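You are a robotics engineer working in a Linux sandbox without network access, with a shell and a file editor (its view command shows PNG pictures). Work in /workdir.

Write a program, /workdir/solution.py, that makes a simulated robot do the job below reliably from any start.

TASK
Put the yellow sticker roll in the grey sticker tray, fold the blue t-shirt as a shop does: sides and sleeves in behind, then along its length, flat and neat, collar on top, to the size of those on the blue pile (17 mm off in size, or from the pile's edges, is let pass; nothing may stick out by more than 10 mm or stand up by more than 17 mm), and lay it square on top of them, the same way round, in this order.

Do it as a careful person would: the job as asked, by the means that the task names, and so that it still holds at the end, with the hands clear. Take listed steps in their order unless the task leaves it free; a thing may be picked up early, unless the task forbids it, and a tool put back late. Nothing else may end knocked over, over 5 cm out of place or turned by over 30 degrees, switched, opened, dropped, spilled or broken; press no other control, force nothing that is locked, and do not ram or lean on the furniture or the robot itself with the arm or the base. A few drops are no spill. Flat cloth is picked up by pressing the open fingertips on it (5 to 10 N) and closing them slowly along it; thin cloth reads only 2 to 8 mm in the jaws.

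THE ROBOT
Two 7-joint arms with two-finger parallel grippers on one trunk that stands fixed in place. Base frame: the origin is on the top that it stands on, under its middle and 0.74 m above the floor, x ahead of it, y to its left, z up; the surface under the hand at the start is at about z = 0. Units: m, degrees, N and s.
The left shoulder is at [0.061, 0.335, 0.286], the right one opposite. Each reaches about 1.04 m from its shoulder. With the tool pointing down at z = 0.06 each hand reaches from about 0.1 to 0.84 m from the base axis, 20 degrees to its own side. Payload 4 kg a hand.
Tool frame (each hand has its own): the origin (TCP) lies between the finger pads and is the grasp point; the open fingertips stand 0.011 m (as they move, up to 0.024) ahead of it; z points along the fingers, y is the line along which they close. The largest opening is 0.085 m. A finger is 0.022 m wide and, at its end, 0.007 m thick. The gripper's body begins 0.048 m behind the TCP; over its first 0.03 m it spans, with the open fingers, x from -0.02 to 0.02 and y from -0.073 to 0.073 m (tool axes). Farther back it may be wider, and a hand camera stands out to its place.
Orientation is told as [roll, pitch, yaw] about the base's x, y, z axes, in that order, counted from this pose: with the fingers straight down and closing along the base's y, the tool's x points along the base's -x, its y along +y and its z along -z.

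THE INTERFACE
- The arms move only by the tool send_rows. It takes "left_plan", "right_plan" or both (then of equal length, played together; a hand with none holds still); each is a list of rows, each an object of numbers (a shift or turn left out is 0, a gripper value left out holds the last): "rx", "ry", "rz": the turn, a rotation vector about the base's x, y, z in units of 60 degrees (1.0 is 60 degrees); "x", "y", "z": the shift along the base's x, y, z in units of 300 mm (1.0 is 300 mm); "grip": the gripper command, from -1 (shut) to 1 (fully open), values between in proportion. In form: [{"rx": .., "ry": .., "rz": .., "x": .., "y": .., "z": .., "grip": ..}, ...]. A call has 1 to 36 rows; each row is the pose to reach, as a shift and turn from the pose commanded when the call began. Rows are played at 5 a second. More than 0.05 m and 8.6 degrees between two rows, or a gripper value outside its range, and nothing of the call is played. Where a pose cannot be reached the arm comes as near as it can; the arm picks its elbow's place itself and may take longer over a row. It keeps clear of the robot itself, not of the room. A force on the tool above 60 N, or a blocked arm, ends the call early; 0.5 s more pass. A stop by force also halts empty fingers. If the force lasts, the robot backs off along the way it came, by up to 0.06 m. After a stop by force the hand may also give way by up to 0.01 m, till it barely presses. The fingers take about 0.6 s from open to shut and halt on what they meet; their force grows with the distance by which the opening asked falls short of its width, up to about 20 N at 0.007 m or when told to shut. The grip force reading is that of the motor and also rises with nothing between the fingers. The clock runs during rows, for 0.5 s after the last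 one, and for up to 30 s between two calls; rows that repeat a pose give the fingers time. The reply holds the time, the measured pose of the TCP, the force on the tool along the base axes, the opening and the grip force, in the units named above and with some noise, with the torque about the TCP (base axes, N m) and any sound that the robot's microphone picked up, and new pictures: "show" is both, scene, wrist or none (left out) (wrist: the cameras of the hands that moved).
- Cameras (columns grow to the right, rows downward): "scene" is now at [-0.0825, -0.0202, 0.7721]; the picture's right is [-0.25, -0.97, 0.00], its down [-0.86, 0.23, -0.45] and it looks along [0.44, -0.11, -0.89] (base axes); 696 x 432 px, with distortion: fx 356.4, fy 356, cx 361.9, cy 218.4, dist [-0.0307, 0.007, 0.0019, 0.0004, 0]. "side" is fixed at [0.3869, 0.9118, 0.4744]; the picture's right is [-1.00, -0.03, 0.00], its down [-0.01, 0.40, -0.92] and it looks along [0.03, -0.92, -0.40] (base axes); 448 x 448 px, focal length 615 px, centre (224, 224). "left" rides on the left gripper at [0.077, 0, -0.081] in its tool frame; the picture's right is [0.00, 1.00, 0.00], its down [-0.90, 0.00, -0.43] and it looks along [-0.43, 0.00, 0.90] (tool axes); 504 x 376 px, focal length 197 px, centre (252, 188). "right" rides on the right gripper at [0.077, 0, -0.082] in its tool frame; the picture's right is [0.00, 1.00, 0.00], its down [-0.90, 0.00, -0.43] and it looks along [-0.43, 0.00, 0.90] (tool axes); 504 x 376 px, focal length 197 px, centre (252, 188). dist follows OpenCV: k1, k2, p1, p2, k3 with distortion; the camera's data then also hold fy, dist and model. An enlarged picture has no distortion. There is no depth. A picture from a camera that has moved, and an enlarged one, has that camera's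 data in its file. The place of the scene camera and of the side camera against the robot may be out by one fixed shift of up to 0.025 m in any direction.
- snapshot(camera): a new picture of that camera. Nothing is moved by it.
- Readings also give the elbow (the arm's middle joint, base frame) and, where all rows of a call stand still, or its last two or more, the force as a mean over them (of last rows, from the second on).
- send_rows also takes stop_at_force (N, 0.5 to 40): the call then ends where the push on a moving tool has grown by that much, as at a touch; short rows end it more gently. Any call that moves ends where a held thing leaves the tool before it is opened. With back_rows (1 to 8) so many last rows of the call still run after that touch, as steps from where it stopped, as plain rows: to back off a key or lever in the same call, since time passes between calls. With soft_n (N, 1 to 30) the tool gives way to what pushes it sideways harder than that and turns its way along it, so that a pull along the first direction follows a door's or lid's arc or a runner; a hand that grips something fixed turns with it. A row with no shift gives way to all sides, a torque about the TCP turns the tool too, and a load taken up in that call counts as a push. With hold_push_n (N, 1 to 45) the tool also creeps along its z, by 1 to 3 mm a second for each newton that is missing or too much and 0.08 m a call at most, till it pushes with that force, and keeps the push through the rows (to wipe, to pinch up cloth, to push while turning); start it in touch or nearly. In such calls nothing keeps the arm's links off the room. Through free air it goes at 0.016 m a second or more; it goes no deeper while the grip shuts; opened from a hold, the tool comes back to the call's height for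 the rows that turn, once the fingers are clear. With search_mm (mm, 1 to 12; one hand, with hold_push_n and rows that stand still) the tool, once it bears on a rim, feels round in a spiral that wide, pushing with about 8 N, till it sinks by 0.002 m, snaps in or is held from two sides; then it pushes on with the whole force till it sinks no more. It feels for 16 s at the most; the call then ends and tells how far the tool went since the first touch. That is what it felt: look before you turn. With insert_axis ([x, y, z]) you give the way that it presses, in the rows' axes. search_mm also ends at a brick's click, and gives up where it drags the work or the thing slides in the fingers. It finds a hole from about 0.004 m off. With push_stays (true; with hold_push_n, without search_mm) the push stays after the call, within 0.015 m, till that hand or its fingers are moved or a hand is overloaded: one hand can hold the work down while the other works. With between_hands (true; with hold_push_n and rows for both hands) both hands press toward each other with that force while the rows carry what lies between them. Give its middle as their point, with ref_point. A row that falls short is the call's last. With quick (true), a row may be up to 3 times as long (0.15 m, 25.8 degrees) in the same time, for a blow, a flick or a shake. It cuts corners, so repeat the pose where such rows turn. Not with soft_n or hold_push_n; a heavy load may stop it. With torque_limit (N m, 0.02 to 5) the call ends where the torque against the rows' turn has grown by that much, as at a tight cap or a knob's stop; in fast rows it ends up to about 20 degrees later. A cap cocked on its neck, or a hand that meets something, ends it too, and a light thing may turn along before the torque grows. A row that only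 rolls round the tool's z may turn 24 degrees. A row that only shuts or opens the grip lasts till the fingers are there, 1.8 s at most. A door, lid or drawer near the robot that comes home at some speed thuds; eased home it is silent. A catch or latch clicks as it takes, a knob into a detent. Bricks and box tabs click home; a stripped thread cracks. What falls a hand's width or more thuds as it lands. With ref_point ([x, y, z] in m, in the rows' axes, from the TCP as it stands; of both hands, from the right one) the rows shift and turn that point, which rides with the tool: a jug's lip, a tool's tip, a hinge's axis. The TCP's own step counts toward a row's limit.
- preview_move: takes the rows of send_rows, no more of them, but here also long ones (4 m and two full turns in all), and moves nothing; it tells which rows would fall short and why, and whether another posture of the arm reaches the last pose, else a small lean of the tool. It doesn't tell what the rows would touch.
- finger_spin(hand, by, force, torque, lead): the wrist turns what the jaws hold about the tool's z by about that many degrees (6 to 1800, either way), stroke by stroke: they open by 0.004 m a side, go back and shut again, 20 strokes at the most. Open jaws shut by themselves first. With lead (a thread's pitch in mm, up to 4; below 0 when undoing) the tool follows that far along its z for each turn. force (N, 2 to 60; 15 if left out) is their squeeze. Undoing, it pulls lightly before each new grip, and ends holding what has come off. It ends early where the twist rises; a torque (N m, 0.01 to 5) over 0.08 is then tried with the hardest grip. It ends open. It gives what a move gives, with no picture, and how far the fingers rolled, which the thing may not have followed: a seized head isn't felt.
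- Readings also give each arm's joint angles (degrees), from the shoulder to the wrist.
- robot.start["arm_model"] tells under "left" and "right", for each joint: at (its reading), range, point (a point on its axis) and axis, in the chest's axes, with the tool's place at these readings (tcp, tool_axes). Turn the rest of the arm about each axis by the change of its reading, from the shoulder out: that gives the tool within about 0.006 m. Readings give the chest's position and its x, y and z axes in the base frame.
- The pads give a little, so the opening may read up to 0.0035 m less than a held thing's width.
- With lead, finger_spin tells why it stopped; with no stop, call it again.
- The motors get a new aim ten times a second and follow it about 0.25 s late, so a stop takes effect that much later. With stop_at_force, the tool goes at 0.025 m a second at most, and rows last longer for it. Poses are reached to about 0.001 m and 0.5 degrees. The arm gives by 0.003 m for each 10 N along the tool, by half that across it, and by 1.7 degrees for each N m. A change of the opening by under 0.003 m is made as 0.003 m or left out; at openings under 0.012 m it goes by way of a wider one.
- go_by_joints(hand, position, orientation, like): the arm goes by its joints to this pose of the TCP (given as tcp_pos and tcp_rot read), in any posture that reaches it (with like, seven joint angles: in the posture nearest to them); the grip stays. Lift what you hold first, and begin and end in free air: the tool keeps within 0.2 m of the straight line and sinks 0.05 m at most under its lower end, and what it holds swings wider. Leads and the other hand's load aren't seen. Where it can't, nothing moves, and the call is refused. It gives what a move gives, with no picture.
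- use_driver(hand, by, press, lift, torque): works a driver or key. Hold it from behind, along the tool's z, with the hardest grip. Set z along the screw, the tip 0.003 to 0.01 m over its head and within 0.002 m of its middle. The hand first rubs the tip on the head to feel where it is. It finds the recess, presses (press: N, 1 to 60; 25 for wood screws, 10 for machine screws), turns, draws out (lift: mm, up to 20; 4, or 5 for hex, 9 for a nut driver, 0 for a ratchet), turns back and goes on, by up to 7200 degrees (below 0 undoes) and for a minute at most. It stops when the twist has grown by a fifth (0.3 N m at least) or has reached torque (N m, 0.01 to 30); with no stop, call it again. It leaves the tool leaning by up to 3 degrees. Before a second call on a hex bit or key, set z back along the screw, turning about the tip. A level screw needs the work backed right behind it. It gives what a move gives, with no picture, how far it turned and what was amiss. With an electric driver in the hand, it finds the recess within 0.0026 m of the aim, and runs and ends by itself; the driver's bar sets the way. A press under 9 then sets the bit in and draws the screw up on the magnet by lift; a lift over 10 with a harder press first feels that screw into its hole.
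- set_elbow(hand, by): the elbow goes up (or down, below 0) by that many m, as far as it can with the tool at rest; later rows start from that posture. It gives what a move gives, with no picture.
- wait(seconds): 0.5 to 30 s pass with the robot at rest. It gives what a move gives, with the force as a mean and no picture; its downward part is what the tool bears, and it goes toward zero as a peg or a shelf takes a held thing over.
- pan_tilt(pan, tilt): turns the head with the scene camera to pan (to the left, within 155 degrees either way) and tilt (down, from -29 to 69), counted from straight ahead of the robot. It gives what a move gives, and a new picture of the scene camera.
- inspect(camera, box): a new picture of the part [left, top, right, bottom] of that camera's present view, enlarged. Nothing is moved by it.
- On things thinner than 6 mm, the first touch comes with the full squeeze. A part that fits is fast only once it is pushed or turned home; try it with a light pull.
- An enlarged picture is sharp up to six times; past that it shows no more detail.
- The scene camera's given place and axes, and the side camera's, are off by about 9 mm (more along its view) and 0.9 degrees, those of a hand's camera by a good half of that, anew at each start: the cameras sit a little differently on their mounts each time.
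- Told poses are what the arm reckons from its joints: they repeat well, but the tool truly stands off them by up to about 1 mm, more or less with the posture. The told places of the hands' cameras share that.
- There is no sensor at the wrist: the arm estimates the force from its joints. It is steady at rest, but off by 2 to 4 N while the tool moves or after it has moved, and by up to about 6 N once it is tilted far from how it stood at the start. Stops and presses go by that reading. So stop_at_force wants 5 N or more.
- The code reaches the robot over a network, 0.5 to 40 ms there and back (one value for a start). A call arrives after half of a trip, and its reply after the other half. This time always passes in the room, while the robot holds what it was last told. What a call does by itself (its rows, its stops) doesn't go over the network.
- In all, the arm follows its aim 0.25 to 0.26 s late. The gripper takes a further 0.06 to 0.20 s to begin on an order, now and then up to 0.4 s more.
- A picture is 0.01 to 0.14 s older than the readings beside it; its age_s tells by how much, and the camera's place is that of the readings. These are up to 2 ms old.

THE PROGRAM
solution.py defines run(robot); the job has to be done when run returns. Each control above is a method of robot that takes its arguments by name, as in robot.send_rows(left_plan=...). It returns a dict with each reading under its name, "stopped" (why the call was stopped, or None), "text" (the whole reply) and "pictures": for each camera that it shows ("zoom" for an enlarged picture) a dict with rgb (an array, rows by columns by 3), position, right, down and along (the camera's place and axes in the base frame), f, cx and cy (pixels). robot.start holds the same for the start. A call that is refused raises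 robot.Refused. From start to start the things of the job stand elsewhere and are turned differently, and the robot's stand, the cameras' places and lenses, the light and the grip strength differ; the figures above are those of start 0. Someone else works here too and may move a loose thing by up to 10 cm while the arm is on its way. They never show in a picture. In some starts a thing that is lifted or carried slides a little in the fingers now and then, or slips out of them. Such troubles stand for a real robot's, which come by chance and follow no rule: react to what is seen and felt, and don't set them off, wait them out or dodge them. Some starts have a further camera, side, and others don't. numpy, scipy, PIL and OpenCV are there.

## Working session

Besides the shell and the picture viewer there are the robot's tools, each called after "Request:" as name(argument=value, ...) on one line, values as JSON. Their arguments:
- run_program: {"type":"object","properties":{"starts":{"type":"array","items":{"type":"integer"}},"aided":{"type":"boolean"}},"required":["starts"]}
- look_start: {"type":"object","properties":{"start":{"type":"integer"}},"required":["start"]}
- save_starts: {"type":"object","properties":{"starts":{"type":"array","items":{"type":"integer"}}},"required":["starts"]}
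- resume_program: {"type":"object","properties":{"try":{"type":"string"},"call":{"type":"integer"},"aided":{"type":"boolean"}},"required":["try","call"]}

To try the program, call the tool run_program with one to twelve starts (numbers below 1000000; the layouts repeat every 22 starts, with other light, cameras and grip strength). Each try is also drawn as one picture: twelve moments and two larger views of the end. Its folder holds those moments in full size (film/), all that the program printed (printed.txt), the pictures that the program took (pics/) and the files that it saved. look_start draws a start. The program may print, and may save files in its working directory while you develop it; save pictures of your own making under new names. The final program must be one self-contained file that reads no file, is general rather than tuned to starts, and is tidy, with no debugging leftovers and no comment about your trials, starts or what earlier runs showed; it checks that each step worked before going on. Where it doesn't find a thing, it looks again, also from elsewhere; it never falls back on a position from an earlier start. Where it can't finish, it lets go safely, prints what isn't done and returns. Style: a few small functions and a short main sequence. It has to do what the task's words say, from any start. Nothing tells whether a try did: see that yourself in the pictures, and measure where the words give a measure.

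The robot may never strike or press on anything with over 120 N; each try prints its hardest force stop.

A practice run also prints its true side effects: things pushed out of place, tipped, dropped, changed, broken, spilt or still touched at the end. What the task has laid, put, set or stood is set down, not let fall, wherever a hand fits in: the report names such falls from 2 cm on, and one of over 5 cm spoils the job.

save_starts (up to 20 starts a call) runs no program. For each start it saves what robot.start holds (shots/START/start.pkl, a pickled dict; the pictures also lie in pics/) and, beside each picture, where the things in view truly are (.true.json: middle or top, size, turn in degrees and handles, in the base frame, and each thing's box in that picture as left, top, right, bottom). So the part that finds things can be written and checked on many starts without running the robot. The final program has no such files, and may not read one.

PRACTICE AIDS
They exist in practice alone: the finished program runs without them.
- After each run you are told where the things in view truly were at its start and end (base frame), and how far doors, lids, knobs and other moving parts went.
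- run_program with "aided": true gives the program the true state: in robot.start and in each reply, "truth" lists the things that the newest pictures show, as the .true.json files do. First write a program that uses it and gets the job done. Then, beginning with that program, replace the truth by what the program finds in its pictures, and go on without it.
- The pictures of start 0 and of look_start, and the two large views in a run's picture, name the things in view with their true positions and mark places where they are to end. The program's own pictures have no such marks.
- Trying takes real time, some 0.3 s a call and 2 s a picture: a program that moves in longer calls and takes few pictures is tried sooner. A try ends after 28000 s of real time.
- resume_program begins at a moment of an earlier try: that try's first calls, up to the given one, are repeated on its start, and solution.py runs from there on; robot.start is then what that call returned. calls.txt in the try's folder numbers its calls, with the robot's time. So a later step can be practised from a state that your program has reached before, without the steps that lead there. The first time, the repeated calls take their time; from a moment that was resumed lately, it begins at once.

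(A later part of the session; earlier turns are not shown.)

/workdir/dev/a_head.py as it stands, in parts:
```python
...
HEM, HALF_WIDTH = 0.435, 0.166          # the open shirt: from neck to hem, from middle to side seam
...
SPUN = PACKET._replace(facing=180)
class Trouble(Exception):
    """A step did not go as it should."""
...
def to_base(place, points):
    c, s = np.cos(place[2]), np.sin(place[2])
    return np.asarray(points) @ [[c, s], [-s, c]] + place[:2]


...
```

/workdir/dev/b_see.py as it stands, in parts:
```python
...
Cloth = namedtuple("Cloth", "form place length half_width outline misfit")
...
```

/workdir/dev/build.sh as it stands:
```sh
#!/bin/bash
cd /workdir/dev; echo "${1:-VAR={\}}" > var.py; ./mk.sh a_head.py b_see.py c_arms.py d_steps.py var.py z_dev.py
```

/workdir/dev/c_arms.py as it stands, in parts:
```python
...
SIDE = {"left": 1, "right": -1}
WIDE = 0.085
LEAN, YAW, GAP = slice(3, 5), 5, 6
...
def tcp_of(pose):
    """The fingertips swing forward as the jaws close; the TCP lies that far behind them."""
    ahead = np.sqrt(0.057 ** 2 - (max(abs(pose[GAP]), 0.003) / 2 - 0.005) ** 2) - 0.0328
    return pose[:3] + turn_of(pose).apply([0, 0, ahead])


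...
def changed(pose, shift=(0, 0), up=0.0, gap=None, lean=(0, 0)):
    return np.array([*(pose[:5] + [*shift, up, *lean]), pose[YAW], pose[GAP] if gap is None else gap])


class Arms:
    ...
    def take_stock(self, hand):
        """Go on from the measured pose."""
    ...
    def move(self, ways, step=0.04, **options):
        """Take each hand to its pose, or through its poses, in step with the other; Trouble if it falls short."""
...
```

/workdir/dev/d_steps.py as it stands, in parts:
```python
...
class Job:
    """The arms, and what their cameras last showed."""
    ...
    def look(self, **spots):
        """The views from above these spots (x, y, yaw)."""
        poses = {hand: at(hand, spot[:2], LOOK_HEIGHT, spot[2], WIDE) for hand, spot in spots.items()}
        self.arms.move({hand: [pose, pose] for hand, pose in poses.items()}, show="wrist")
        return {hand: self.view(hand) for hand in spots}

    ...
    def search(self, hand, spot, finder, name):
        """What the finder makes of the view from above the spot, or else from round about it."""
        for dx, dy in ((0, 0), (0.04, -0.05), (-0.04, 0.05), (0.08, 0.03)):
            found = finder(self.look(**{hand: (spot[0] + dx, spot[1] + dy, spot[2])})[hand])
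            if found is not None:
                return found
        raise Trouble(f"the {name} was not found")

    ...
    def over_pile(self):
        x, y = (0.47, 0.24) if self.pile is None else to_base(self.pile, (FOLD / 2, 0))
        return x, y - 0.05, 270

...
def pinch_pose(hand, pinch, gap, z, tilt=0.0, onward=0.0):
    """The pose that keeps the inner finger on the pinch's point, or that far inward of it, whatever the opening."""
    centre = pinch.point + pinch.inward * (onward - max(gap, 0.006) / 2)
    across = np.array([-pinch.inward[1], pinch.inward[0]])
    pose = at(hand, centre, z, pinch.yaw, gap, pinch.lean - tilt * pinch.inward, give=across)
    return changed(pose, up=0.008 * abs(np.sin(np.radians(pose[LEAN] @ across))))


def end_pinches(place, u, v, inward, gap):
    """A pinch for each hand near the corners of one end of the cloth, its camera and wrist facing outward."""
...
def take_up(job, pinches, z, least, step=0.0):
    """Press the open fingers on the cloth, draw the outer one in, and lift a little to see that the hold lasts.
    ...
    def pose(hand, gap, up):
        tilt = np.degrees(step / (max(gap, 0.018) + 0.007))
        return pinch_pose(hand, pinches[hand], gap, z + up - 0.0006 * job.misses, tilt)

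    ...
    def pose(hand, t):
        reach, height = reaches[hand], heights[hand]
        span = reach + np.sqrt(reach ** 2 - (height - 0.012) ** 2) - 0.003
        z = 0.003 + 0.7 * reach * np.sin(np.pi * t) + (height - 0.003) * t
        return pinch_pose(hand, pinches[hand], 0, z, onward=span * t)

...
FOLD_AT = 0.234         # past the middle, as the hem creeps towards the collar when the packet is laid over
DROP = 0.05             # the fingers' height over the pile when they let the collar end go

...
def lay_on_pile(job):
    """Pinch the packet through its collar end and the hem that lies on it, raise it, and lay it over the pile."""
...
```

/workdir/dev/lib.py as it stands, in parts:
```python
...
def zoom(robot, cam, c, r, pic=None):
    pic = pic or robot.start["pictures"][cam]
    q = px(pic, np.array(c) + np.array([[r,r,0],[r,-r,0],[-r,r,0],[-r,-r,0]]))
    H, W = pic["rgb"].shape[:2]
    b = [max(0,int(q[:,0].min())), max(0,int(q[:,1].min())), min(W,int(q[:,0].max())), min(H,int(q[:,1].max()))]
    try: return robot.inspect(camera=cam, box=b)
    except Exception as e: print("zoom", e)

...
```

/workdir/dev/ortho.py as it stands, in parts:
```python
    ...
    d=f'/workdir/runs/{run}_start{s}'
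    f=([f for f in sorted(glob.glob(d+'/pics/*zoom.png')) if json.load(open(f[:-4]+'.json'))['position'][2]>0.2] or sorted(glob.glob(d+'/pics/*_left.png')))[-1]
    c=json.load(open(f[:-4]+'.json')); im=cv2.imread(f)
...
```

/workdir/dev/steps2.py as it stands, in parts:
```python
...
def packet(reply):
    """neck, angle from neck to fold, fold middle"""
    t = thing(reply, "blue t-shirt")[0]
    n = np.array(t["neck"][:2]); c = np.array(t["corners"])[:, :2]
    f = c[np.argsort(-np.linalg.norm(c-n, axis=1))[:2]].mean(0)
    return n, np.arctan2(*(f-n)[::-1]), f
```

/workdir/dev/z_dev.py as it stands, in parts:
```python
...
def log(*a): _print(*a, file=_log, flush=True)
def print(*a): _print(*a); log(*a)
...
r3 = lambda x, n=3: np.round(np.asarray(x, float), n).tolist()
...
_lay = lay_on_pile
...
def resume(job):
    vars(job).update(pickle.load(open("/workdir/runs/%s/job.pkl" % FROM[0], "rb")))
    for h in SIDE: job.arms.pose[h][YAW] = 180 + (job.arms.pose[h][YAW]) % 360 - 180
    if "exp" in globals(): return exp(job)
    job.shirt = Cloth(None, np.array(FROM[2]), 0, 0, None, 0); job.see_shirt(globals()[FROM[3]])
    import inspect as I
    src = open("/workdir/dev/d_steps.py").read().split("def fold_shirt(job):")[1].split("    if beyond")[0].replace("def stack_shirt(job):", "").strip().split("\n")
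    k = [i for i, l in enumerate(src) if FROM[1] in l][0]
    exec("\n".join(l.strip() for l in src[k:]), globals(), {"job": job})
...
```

View /workdir/pics/o.png

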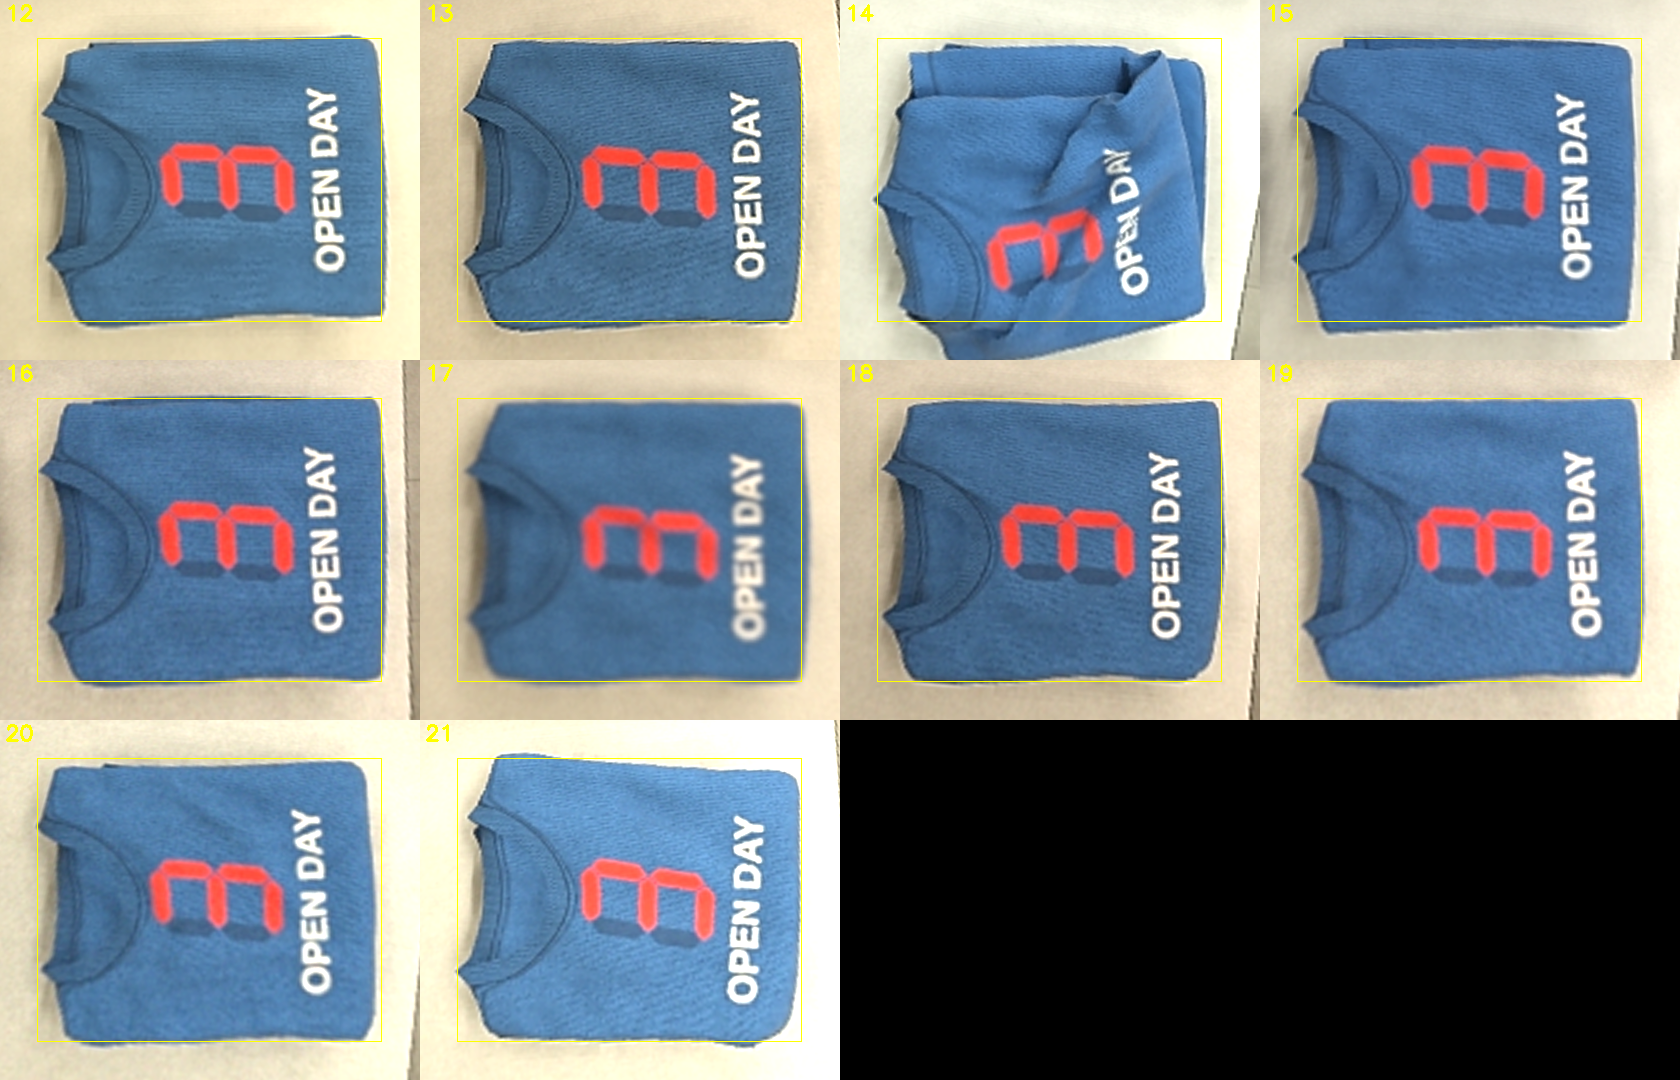

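```bash
cd /workdir; cat > /tmp/v.txt <<'EOF'
VAR={}; FROM=("027_start14",)
def snap(job):
    for cam in ("left", "right"): job.arms.robot.snapshot(camera=cam)
    job.arms.robot.inspect(camera="scene", box=[250,120,450,280])
def exp(job):
    job.shirt = Cloth(SPUN, *job.spun); job.see_pile = lambda: None
    job.arms.pose["left"][YAW] = 270; job.arms.pose["right"][YAW] = 90
    for h in SIDE: job.arms.pose[h][GAP] = WIDE; job.arms.take_stock(h)
    G = globals(); old = G["hang"]
    def hang2(arms, *a):
        snap(job); old(arms, *a); snap(job); raise Trouble("stop here")
    G["hang"] = hang2; G["withdraw"] = lambda a: None
    _lay(job)
EOF
dev/build.sh "$(cat /tmp/v.txt)"
```

```text
ok
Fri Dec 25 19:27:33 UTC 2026
```

Request:
resume_program(try="runs/027_start14", call=68, aided=true)

```text
start 14: the program crashed; ended at 185 s after 4 calls; force stops 0; side effects: day shirt is still touched; picture: runs/028_start14/film.png
truly, at the start (base frame, m): yellow sticker roll middle [0.532, 0.209, 0.054], turned 98.0 degrees; day tray top [0.187, 0.202, 0.004], turned 88.0 degrees; blue t-shirt middle [0.383, -0.181, 0.002], its own corners (two of the hem, then the upper outer ends) [[0.615, -0.015, 0.002], [0.614, -0.348, 0.002], [0.267, -0.433, 0.003], [0.269, 0.072, 0.003]], the middle of its top edge [0.18, -0.18, 0.002], 100% lying open; folded blue t-shirt middle [0.507, 0.2, 0.031], turned 100.0 degrees; folded blue t-shirt middle [0.505, 0.202, 0.01], turned 97.0 degrees; grey sticker tray middle [0.187, 0.202, 0.011], turned 88.0 degrees; pliers middle [0.27, 0.538, 0.068], turned 170.0 degrees
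truly, at the end (base frame, m): yellow sticker roll middle [0.184, 0.204, 0.016], turned 64.0 degrees; day tray top [0.187, 0.202, 0.004], turned 88.0 degrees; blue t-shirt middle [0.384, -0.08, 0.012], its own corners (two of the hem, then the upper outer ends) [[0.455, -0.119, 0.028], [0.467, -0.06, 0.03], [0.415, -0.14, 0.013], [0.425, -0.035, 0.011]], the middle of its top edge [0.481, -0.078, 0.013], 24% lying open; folded blue t-shirt middle [0.507, 0.2, 0.031], turned 100.0 degrees; folded blue t-shirt middle [0.505, 0.202, 0.01], turned 97.0 degrees; grey sticker tray middle [0.187, 0.202, 0.011], turned 88.0 degrees
Not done: the fingers are empty
Traceback (most recent call last):
  File "solution.py", line 827, in run
    pickle.dump({k: v for k, v in vars(job).items() if k not in ("arms", "shirt")}, open("job.pkl", "wb"))
    ~~~~~~~~~~~^^^^^^^^^^^^^^^^^^^^^^^^^^^^^^^^^^^^^^^^^^^^^^^^^^^^^^^^^^^^^^^^^^^^^^^^^^^^^^^^^^^^^^^^^^^
AttributeError: Can't get local object 'exp.<locals>.<lambda>'
```

```bash
cd /workdir; cut -c1-230 runs/028_start14/log.txt; ls runs/028_start14/pics
```

```text
>> lay_on_pile
1 t=179.5 r [0.478, -0.159, 0.142] F=[2.0, -0.0, 0.0] w=0.0550 J=[36, 32, 27, 97, -23, 57, -94]
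2 t=182.4 l [0.493, -0.021, 0.024] F=[-0.0, 2.0, 5.0] w=0.0557 J=[27, 53, -14, 79, 7, 50, -126] r [0.479, -0.158, 0.025] F=[-0.0, -0.0, 7.0] w=0.0557 J=[32, 44, 22, 103, -32, 42, -85]
3 t=184.0 l [0.472, -0.019, 0.031] F=[2.0, -0.0, 6.0] w=0.0077 J=[25, 55, -18, 75, 6, 58, -125] r [0.459, -0.157, 0.03] F=[2.0, -0.0, 9.0] w=0.0038 J=[31, 45, 22, 100, -31, 50, -87]
4 t=184.9 l [0.467, -0.018, 0.042] F=[2.0, -1.0, 2.0] w=0.0077 J=[25, 54, -18, 76, 5, 59, -125] r [0.453, -0.157, 0.041] F=[-1.0, -0.0, 0.0] w=0.0029 J=[32, 44, 23, 100, -30, 51, -87]
Not done: the fingers are empty
092_left.json
092_left.png
```

```bash
cd /workdir; cat runs/027_start14/pics/000_side.json | tr -d ' \n'; echo; cat > /tmp/v.txt <<'EOF'
VAR={}; FROM=("027_start14",)
def side(job, xy, r=0.06):
    c = job.arms.robot.start_side; A = np.array([c[k] for k in ("right", "down", "along")]).T
    q = (np.array([*xy, 0.025]) - c["position"]) @ A; p = np.array([c["cx"], c["cy"]]) + c["f"] * q[:2] / q[2]; s = c["f"] * r / q[2]
    job.arms.robot.inspect(camera="side", box=[int(p[0]-s), int(p[1]-s*0.7), int(p[0]+s), int(p[1]+s*0.7)])
def prep(job):
    job.shirt = Cloth(SPUN, *job.spun); Job.see_pile = lambda s: None; del job.spun
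    job.arms.pose["left"][YAW] = 270; job.arms.pose["right"][YAW] = 90
    for h in SIDE: job.arms.pose[h][GAP] = WIDE; job.arms.take_stock(h)
    job.arms.robot.start_side = job.arms.robot.snapshot(camera="side")["pictures"]["side"]
    globals()["withdraw"] = lambda a: None
def exp(job):
    prep(job); arms = job.arms; packet = job.shirt
    hem = 2 * packet.length + 0.012 - HEM
    u, v = np.clip(hem + 0.018, 0.04, 0.075), packet.half_width - 0.022
    pinches = end_pinches(packet.place, u, v, 1, u + 0.004); z, step = 0.0025, 0.005
    def pose(hand, gap, up): return pinch_pose(hand, pinches[hand], gap, z + up, np.degrees(step / (max(gap, 0.018) + 0.007)))
    g = u + 0.004; xy = to_base(packet.place, (0.03, -0.07))
    def shot():
        side(job, xy)
        for h in SIDE: arms.robot.inspect(camera=h, box=[130, 180, 374, 376])
    arms.move({"right": pose("right", g, 0.12)})
    arms.move({h: [pose(h, g, up) for up in (0.07, 0.02, 0.008, 0)] for h in pinches}); shot()
    for gaps in ((g*0.75+0.0035, g*0.5+0.007), (g*0.25+0.0105, 0.014), (0,)):
        arms.move({h: [pose(h, x, 0) for x in gaps] for h in pinches}); shot(); log([r3(tcp_of(arms.pose[h]),4) for h in SIDE])
    arms.move({h: changed(arms.pose[h], 0.01 * p.inward, 0.035) for h, p in pinches.items()}); shot()
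EOF
dev/build.sh "$(cat /tmp/v.txt)"
```

```text
{"position":[0.8967,-0.3214,0.3864],"right":[0.5431,0.8397,0.0],"down":[0.297,-0.1921,-0.9354],"along":[-0.7854,0.508,-0.3537],"f":449.4,"cx":224.0,"cy":224.0,"age_s":0.029}
ok
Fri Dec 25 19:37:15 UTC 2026
```

Request:
resume_program(try="runs/027_start14", call=68, aided=true)

```text
start 14: the program ran to its end; ended at 187 s after 22 calls; force stops 0; side effects: day shirt is still touched; picture: runs/029_start14/film.png
truly, at the start (base frame, m): yellow sticker roll middle [0.532, 0.209, 0.054], turned 98.0 degrees; day tray top [0.187, 0.202, 0.004], turned 88.0 degrees; blue t-shirt middle [0.383, -0.181, 0.002], its own corners (two of the hem, then the upper outer ends) [[0.615, -0.015, 0.002], [0.614, -0.348, 0.002], [0.267, -0.433, 0.003], [0.269, 0.072, 0.003]], the middle of its top edge [0.18, -0.18, 0.002], 100% lying open; folded blue t-shirt middle [0.507, 0.2, 0.031], turned 100.0 degrees; folded blue t-shirt middle [0.505, 0.202, 0.01], turned 97.0 degrees; grey sticker tray middle [0.187, 0.202, 0.011], turned 88.0 degrees; pliers middle [0.27, 0.538, 0.068], turned 170.0 degrees
truly, at the end (base frame, m): yellow sticker roll middle [0.184, 0.204, 0.016], turned 64.0 degrees; day tray top [0.187, 0.202, 0.004], turned 88.0 degrees; blue t-shirt middle [0.381, -0.079, 0.016], its own corners (two of the hem, then the upper outer ends) [[0.45, -0.118, 0.039], [0.458, -0.06, 0.049], [0.413, -0.14, 0.012], [0.424, -0.033, 0.014]], the middle of its top edge [0.473, -0.08, 0.037], 24% lying open; folded blue t-shirt middle [0.507, 0.2, 0.031], turned 100.0 degrees; folded blue t-shirt middle [0.505, 0.202, 0.01], turned 97.0 degrees; grey sticker tray middle [0.187, 0.202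, 0.011], turned 88.0 degrees
```

```bash
cd /workdir; cut -c1-230 runs/029_start14/log.txt | grep -v PILE; cat > dev/grid.py <<'EOF'
#!/usr/bin/env python3
# grid.py run rows w h : zooms of a run, column by column
import cv2,glob,numpy as np,sys
fs=sorted(glob.glob(f'/workdir/runs/{sys.argv[1]}_start*/pics/*zoom.png')); n=int(sys.argv[2]); w,h=int(sys.argv[3]),int(sys.argv[4])
ims=[cv2.resize(cv2.imread(f),(w,h),interpolation=cv2.INTER_AREA) for f in fs]; ims=ims[:len(ims)//n*n]
cv2.imwrite('/workdir/pics/m.png',np.hstack([np.vstack(ims[i:i+n]) for i in range(0,len(ims),n)]))
EOF
python3 dev/grid.py 029 3 380 290
```

```text
2 t=179.4 r [0.479, -0.159, 0.142] F=[2.0, -0.0, 1.0] w=0.0550 J=[36, 33, 27, 97, -23, 58, -94]
3 t=182.3 l [0.493, -0.021, 0.025] F=[-0.0, 1.0, 5.0] w=0.0557 J=[27, 53, -15, 78, 8, 50, -126] r [0.48, -0.158, 0.025] F=[-2.0, -0.0, 7.0] w=0.0560 J=[32, 44, 22, 102, -32, 42, -86]
7 t=183.4 l [0.484, -0.02, 0.028] F=[1.0, -1.0, 4.0] w=0.0346 J=[26, 53, -16, 78, 7, 52, -126] r [0.47, -0.158, 0.029] F=[-2.0, 0.0, 8.0] w=0.0339 J=[32, 44, 22, 102, -31, 45, -86]
[[0.483, -0.0192, 0.0257], [0.4699, -0.1581, 0.0257]]
11 t=184.5 l [0.477, -0.019, 0.03] F=[2.0, -1.0, 5.0] w=0.0144 J=[26, 55, -17, 74, 5, 58, -124] r [0.463, -0.157, 0.03] F=[1.0, -0.0, 7.0] w=0.0134 J=[31, 46, 22, 99, -31, 51, -87]
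[[0.4747, -0.0183, 0.0267], [0.4616, -0.1574, 0.0267]]
15 t=185.9 l [0.472, -0.019, 0.031] F=[1.0, -1.0, 7.0] w=0.0077 J=[26, 55, -17, 75, 5, 58, -125] r [0.46, -0.157, 0.03] F=[1.0, -1.0, 7.0] w=0.0051 J=[31, 45, 22, 100, -31, 50, -87]
[[0.4707, -0.018, 0.0266], [0.4576, -0.1571, 0.0266]]
19 t=186.9 l [0.461, -0.017, 0.062] F=[1.0, 0.0, 0.0] w=0.0070 J=[25, 51, -18, 77, 6, 60, -126] r [0.447, -0.156, 0.061] F=[1.0, 1.0, -1.0] w=0.0038 J=[33, 41, 23, 101, -29, 53, -88]
  TRUTH top 0.058 neck [473,-80,37] corners [[280,-158,19],[456,-169,42],[466,2,45],[304,22,10]] hem [[450,-118,39],[458,-60,49]]
end KeyError('left')
real 59
```

View /workdir/pics/m.png

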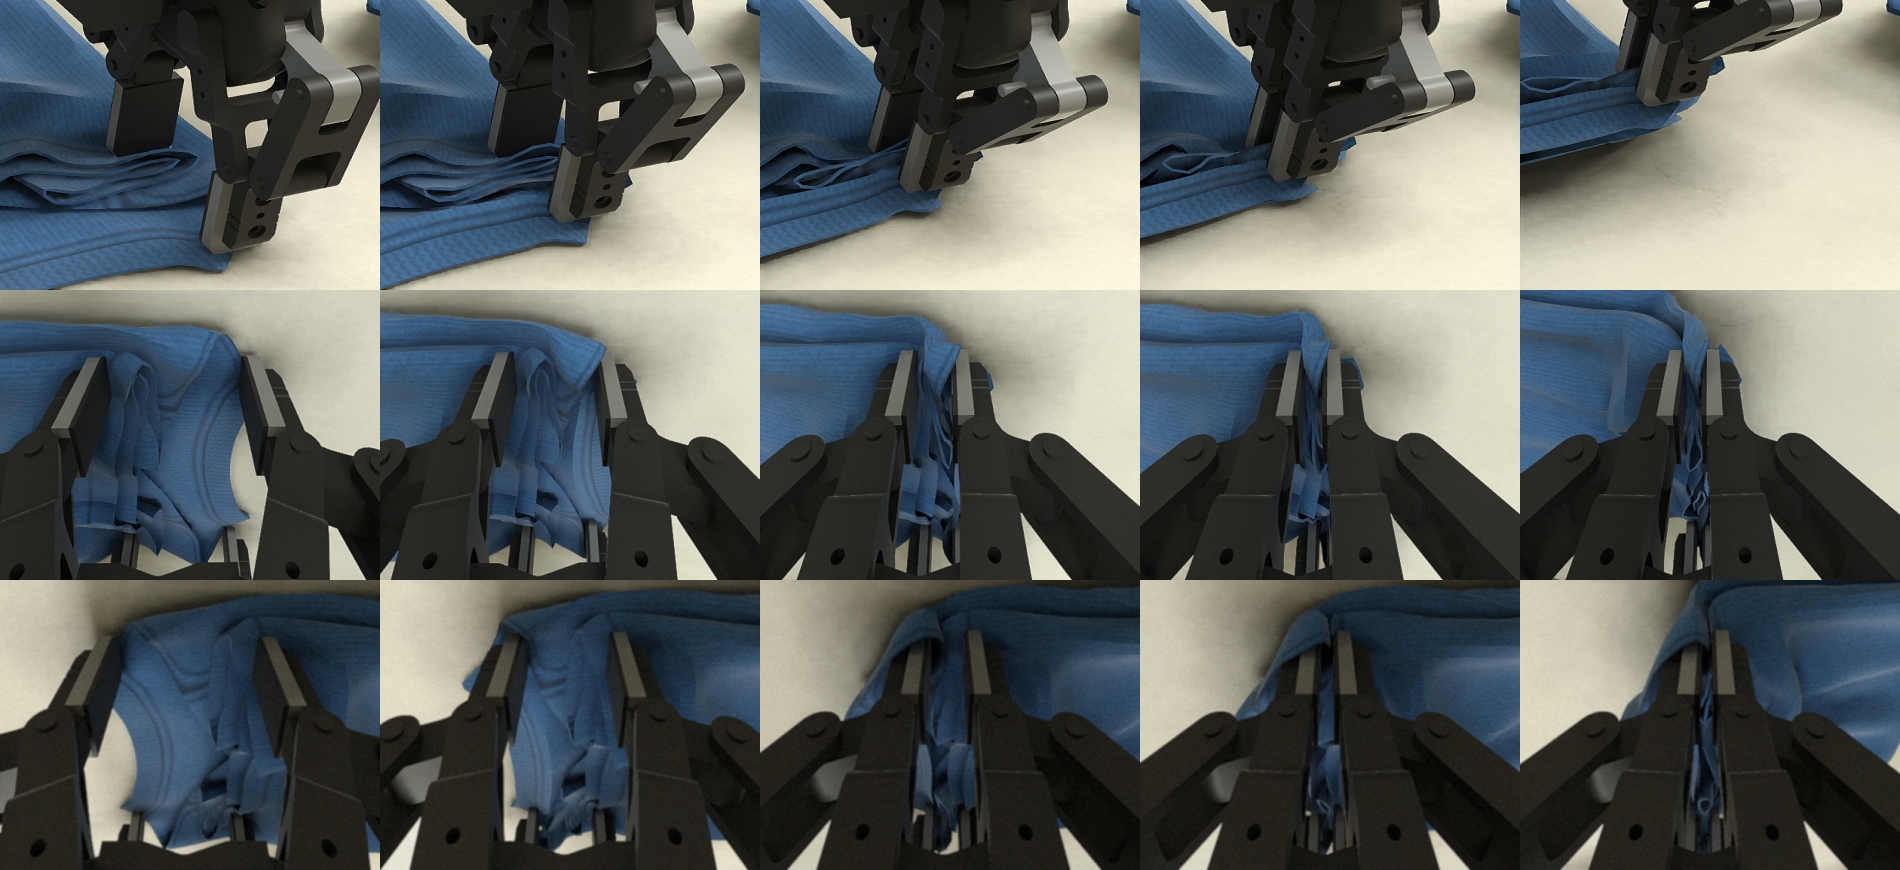

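```bash
cd /workdir; python3 - <<'EOF'
p='dev/d_steps.py'; s=open(p).read()
s=s.replace("u, v, 1, u + 0.004)\n    take_up(job, pinches, 0.0025, 0.003, step=0.005)","u, v, 1, u + N_OUT)\n    take_up(job, pinches, N_Z, N_LEAST, step=N_STEP)")
s=s.replace("DROP = 0.05 ","N_OUT, N_Z, N_LEAST, N_STEP = 0.004, 0.0025, 0.003, 0.005\nDROP = 0.05 ")
open(p,'w').write(s)
EOF
cat > dev/x1.txt <<'EOF'
VAR={}
import glob as _g
def prep(job):
    job.shirt = Cloth(SPUN, *job.spun); Job.see_pile = lambda s: None; del job.spun
    job.arms.pose["left"][YAW] = 270; job.arms.pose["right"][YAW] = 90
    for h in SIDE: job.arms.pose[h][GAP] = WIDE; job.arms.take_stock(h)
    globals()["withdraw"] = lambda a: None
def exp(job):
    k = max(int(d.split("/")[-1][:3]) for d in _g.glob("/workdir/runs/*_start*") if _g.glob(d + "/film.png")) + 1 - FIRST
    globals().update(N_LEAST=0.001, **EXP[k]); log("variant", EXP[k])
    prep(job); G = globals(); old = G["hang"]
    def hang2(arms, *a):
        for h in SIDE: arms.robot.inspect(camera=h, box=[130, 180, 374, 376])
        old(arms, *a)
    G["hang"] = hang2
    lay_on_pile(job); job.look(left=job.over_pile())
EOF
dev/build.sh "$(cat dev/x1.txt)
FROM=('027_start14',); FIRST=30; EXP=[dict(N_STEP=.009,N_Z=.002),dict(N_OUT=.017),dict(N_STEP=.009,N_Z=.002,N_OUT=.017),dict(N_Z=.0005)]"
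```

```text
ok
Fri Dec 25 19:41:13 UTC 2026
```

Request:
resume_program(try="runs/027_start14", call=68, aided=true)

```text
start 14: the program ran to its end; ended at 202 s after 15 calls; force stops 0; side effects: none; picture: runs/030_start14/film.png
truly, at the start (base frame, m): yellow sticker roll middle [0.532, 0.209, 0.054], turned 98.0 degrees; day tray top [0.187, 0.202, 0.004], turned 88.0 degrees; blue t-shirt middle [0.383, -0.181, 0.002], its own corners (two of the hem, then the upper outer ends) [[0.615, -0.015, 0.002], [0.614, -0.348, 0.002], [0.267, -0.433, 0.003], [0.269, 0.072, 0.003]], the middle of its top edge [0.18, -0.18, 0.002], 100% lying open; folded blue t-shirt middle [0.507, 0.2, 0.031], turned 100.0 degrees; folded blue t-shirt middle [0.505, 0.202, 0.01], turned 97.0 degrees; grey sticker tray middle [0.187, 0.202, 0.011], turned 88.0 degrees; pliers middle [0.27, 0.538, 0.068], turned 170.0 degrees
truly, at the end (base frame, m): yellow sticker roll middle [0.184, 0.204, 0.016], turned 64.0 degrees; day tray top [0.187, 0.202, 0.004], turned 88.0 degrees; blue t-shirt middle [0.514, 0.2, 0.054], its own corners (two of the hem, then the upper outer ends) [[0.422, 0.152, 0.051], [0.416, 0.21, 0.056], [0.489, 0.139, 0.054], [0.481, 0.25, 0.055]], the middle of its top edge [0.407, 0.188, 0.047], 26% lying open; folded blue t-shirt middle [0.507, 0.2, 0.031], turned 100.0 degrees; folded blue t-shirt middle [0.505, 0.202, 0.01], turned 97.0 degrees
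```

Request:
resume_program(try="runs/027_start14", call=68, aided=true)

```text
start 14: the program ran to its end; ended at 202 s after 15 calls; force stops 0; side effects: none; picture: runs/031_start14/film.png
truly, at the start (base frame, m): yellow sticker roll middle [0.532, 0.209, 0.054], turned 98.0 degrees; day tray top [0.187, 0.202, 0.004], turned 88.0 degrees; blue t-shirt middle [0.383, -0.181, 0.002], its own corners (two of the hem, then the upper outer ends) [[0.615, -0.015, 0.002], [0.614, -0.348, 0.002], [0.267, -0.433, 0.003], [0.269, 0.072, 0.003]], the middle of its top edge [0.18, -0.18, 0.002], 100% lying open; folded blue t-shirt middle [0.507, 0.2, 0.031], turned 100.0 degrees; folded blue t-shirt middle [0.505, 0.202, 0.01], turned 97.0 degrees; grey sticker tray middle [0.187, 0.202, 0.011], turned 88.0 degrees; pliers middle [0.27, 0.538, 0.068], turned 170.0 degrees
truly, at the end (base frame, m): yellow sticker roll middle [0.184, 0.204, 0.016], turned 64.0 degrees; day tray top [0.187, 0.202, 0.004], turned 88.0 degrees; blue t-shirt middle [0.52, 0.204, 0.054], its own corners (two of the hem, then the upper outer ends) [[0.431, 0.153, 0.055], [0.422, 0.208, 0.055], [0.5, 0.142, 0.056], [0.481, 0.247, 0.056]], the middle of its top edge [0.418, 0.18, 0.05], 26% lying open; folded blue t-shirt middle [0.507, 0.2, 0.031], turned 100.0 degrees; folded blue t-shirt middle [0.505, 0.202, 0.01], turned 97.0 degrees
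```

Request:
resume_program(try="runs/027_start14", call=68, aided=true)

```text
start 14: the program ran to its end; ended at 203 s after 15 calls; force stops 0; side effects: none; picture: runs/032_start14/film.png
truly, at the start (base frame, m): yellow sticker roll middle [0.532, 0.209, 0.054], turned 98.0 degrees; day tray top [0.187, 0.202, 0.004], turned 88.0 degrees; blue t-shirt middle [0.383, -0.181, 0.002], its own corners (two of the hem, then the upper outer ends) [[0.615, -0.015, 0.002], [0.614, -0.348, 0.002], [0.267, -0.433, 0.003], [0.269, 0.072, 0.003]], the middle of its top edge [0.18, -0.18, 0.002], 100% lying open; folded blue t-shirt middle [0.507, 0.2, 0.031], turned 100.0 degrees; folded blue t-shirt middle [0.505, 0.202, 0.01], turned 97.0 degrees; grey sticker tray middle [0.187, 0.202, 0.011], turned 88.0 degrees; pliers middle [0.27, 0.538, 0.068], turned 170.0 degrees
truly, at the end (base frame, m): yellow sticker roll middle [0.184, 0.204, 0.016], turned 64.0 degrees; day tray top [0.187, 0.202, 0.004], turned 88.0 degrees; blue t-shirt middle [0.519, 0.203, 0.053], its own corners (two of the hem, then the upper outer ends) [[0.43, 0.151, 0.051], [0.418, 0.212, 0.055], [0.489, 0.143, 0.052], [0.492, 0.251, 0.056]], the middle of its top edge [0.41, 0.186, 0.043], 26% lying open; folded blue t-shirt middle [0.507, 0.2, 0.031], turned 100.0 degrees; folded blue t-shirt middle [0.505, 0.202, 0.01], turned 97.0 degrees
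```

Request:
resume_program(try="runs/027_start14", call=68, aided=true)

```text
start 14: the program ran to its end; ended at 203 s after 15 calls; force stops 0; side effects: none; picture: runs/033_start14/film.png
truly, at the start (base frame, m): yellow sticker roll middle [0.532, 0.209, 0.054], turned 98.0 degrees; day tray top [0.187, 0.202, 0.004], turned 88.0 degrees; blue t-shirt middle [0.383, -0.181, 0.002], its own corners (two of the hem, then the upper outer ends) [[0.615, -0.015, 0.002], [0.614, -0.348, 0.002], [0.267, -0.433, 0.003], [0.269, 0.072, 0.003]], the middle of its top edge [0.18, -0.18, 0.002], 100% lying open; folded blue t-shirt middle [0.507, 0.2, 0.031], turned 100.0 degrees; folded blue t-shirt middle [0.505, 0.202, 0.01], turned 97.0 degrees; grey sticker tray middle [0.187, 0.202, 0.011], turned 88.0 degrees; pliers middle [0.27, 0.538, 0.068], turned 170.0 degrees
truly, at the end (base frame, m): yellow sticker roll middle [0.184, 0.204, 0.016], turned 64.0 degrees; day tray top [0.187, 0.202, 0.004], turned 88.0 degrees; blue t-shirt middle [0.519, 0.201, 0.054], its own corners (two of the hem, then the upper outer ends) [[0.427, 0.149, 0.05], [0.421, 0.21, 0.052], [0.493, 0.139, 0.052], [0.484, 0.249, 0.055]], the middle of its top edge [0.409, 0.184, 0.044], 27% lying open; folded blue t-shirt middle [0.507, 0.2, 0.031], turned 100.0 degrees; folded blue t-shirt middle [0.505, 0.202, 0.01], turned 97.0 degrees
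```

```bash
cd /workdir; cat > dev/xs.py <<'EOF'
#!/usr/bin/env python3
import sys,glob,re,json,cv2,numpy as np
cols=[]
for r in sys.argv[1:]:
    d=glob.glob(f'/workdir/runs/{r}_start*')[0]; T=open(d+'/log.txt').read(); L=T.split('\n')
    ws=[re.findall(r'w=(\S+)',l) for l in L]; ws=[np.round(np.array(w,float)*1000,1).tolist() for w in ws if len(w)==2]
    Fs=[[json.loads(f)[2] for f in re.findall(r'F=(\[.*?\])',l)] for l in L]; Fs=[f for f in Fs if len(f)==2]
    print(r,re.search('variant (.*)',T).group(1),'w',ws[1:6],'F',Fs[:2],[l for l in L if 'TRUTH' in l][-1][7:18],[l for l in L if l.startswith(('Not','CRASH','  !!'))])
    fs=sorted(glob.glob(d+'/pics/*zoom.png'))
    cols.append(np.vstack([cv2.resize(cv2.imread(f),(380,300),interpolation=cv2.INTER_AREA) for f in (fs[0],fs[1],fs[-1])]))
cv2.imwrite('/workdir/pics/m.png',np.hstack(cols))
EOF
python3 dev/xs.py 030 031 032 033
```

```text
030 {'N_STEP': 0.009, 'N_Z': 0.002} w [[8.3, 9.0], [7.7, 8.0], [7.7, 7.7], [7.7, 7.7], [7.7, 7.0]] F [[7.0, 7.0], [7.0, 12.0]]  top 0.078  []
031 {'N_OUT': 0.017} w [[12.5, 6.1], [7.7, 3.8], [7.7, 3.8], [7.7, 3.5], [7.7, 3.5]] F [[6.0, 6.0], [7.0, 10.0]]  top 0.077  []
032 {'N_STEP': 0.009, 'N_Z': 0.002, 'N_OUT': 0.017} w [[8.3, 7.0], [8.0, 6.4], [8.0, 6.4], [7.7, 6.1], [7.7, 6.1]] F [[6.0, 8.0], [9.0, 10.0]]  top 0.077  []
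033 {'N_Z': 0.0005} w [[8.3, 7.0], [7.7, 6.7], [7.7, 6.7], [7.7, 6.4], [7.7, 6.4]] F [[7.0, 10.0], [8.0, 13.0]]  top 0.076  []
```

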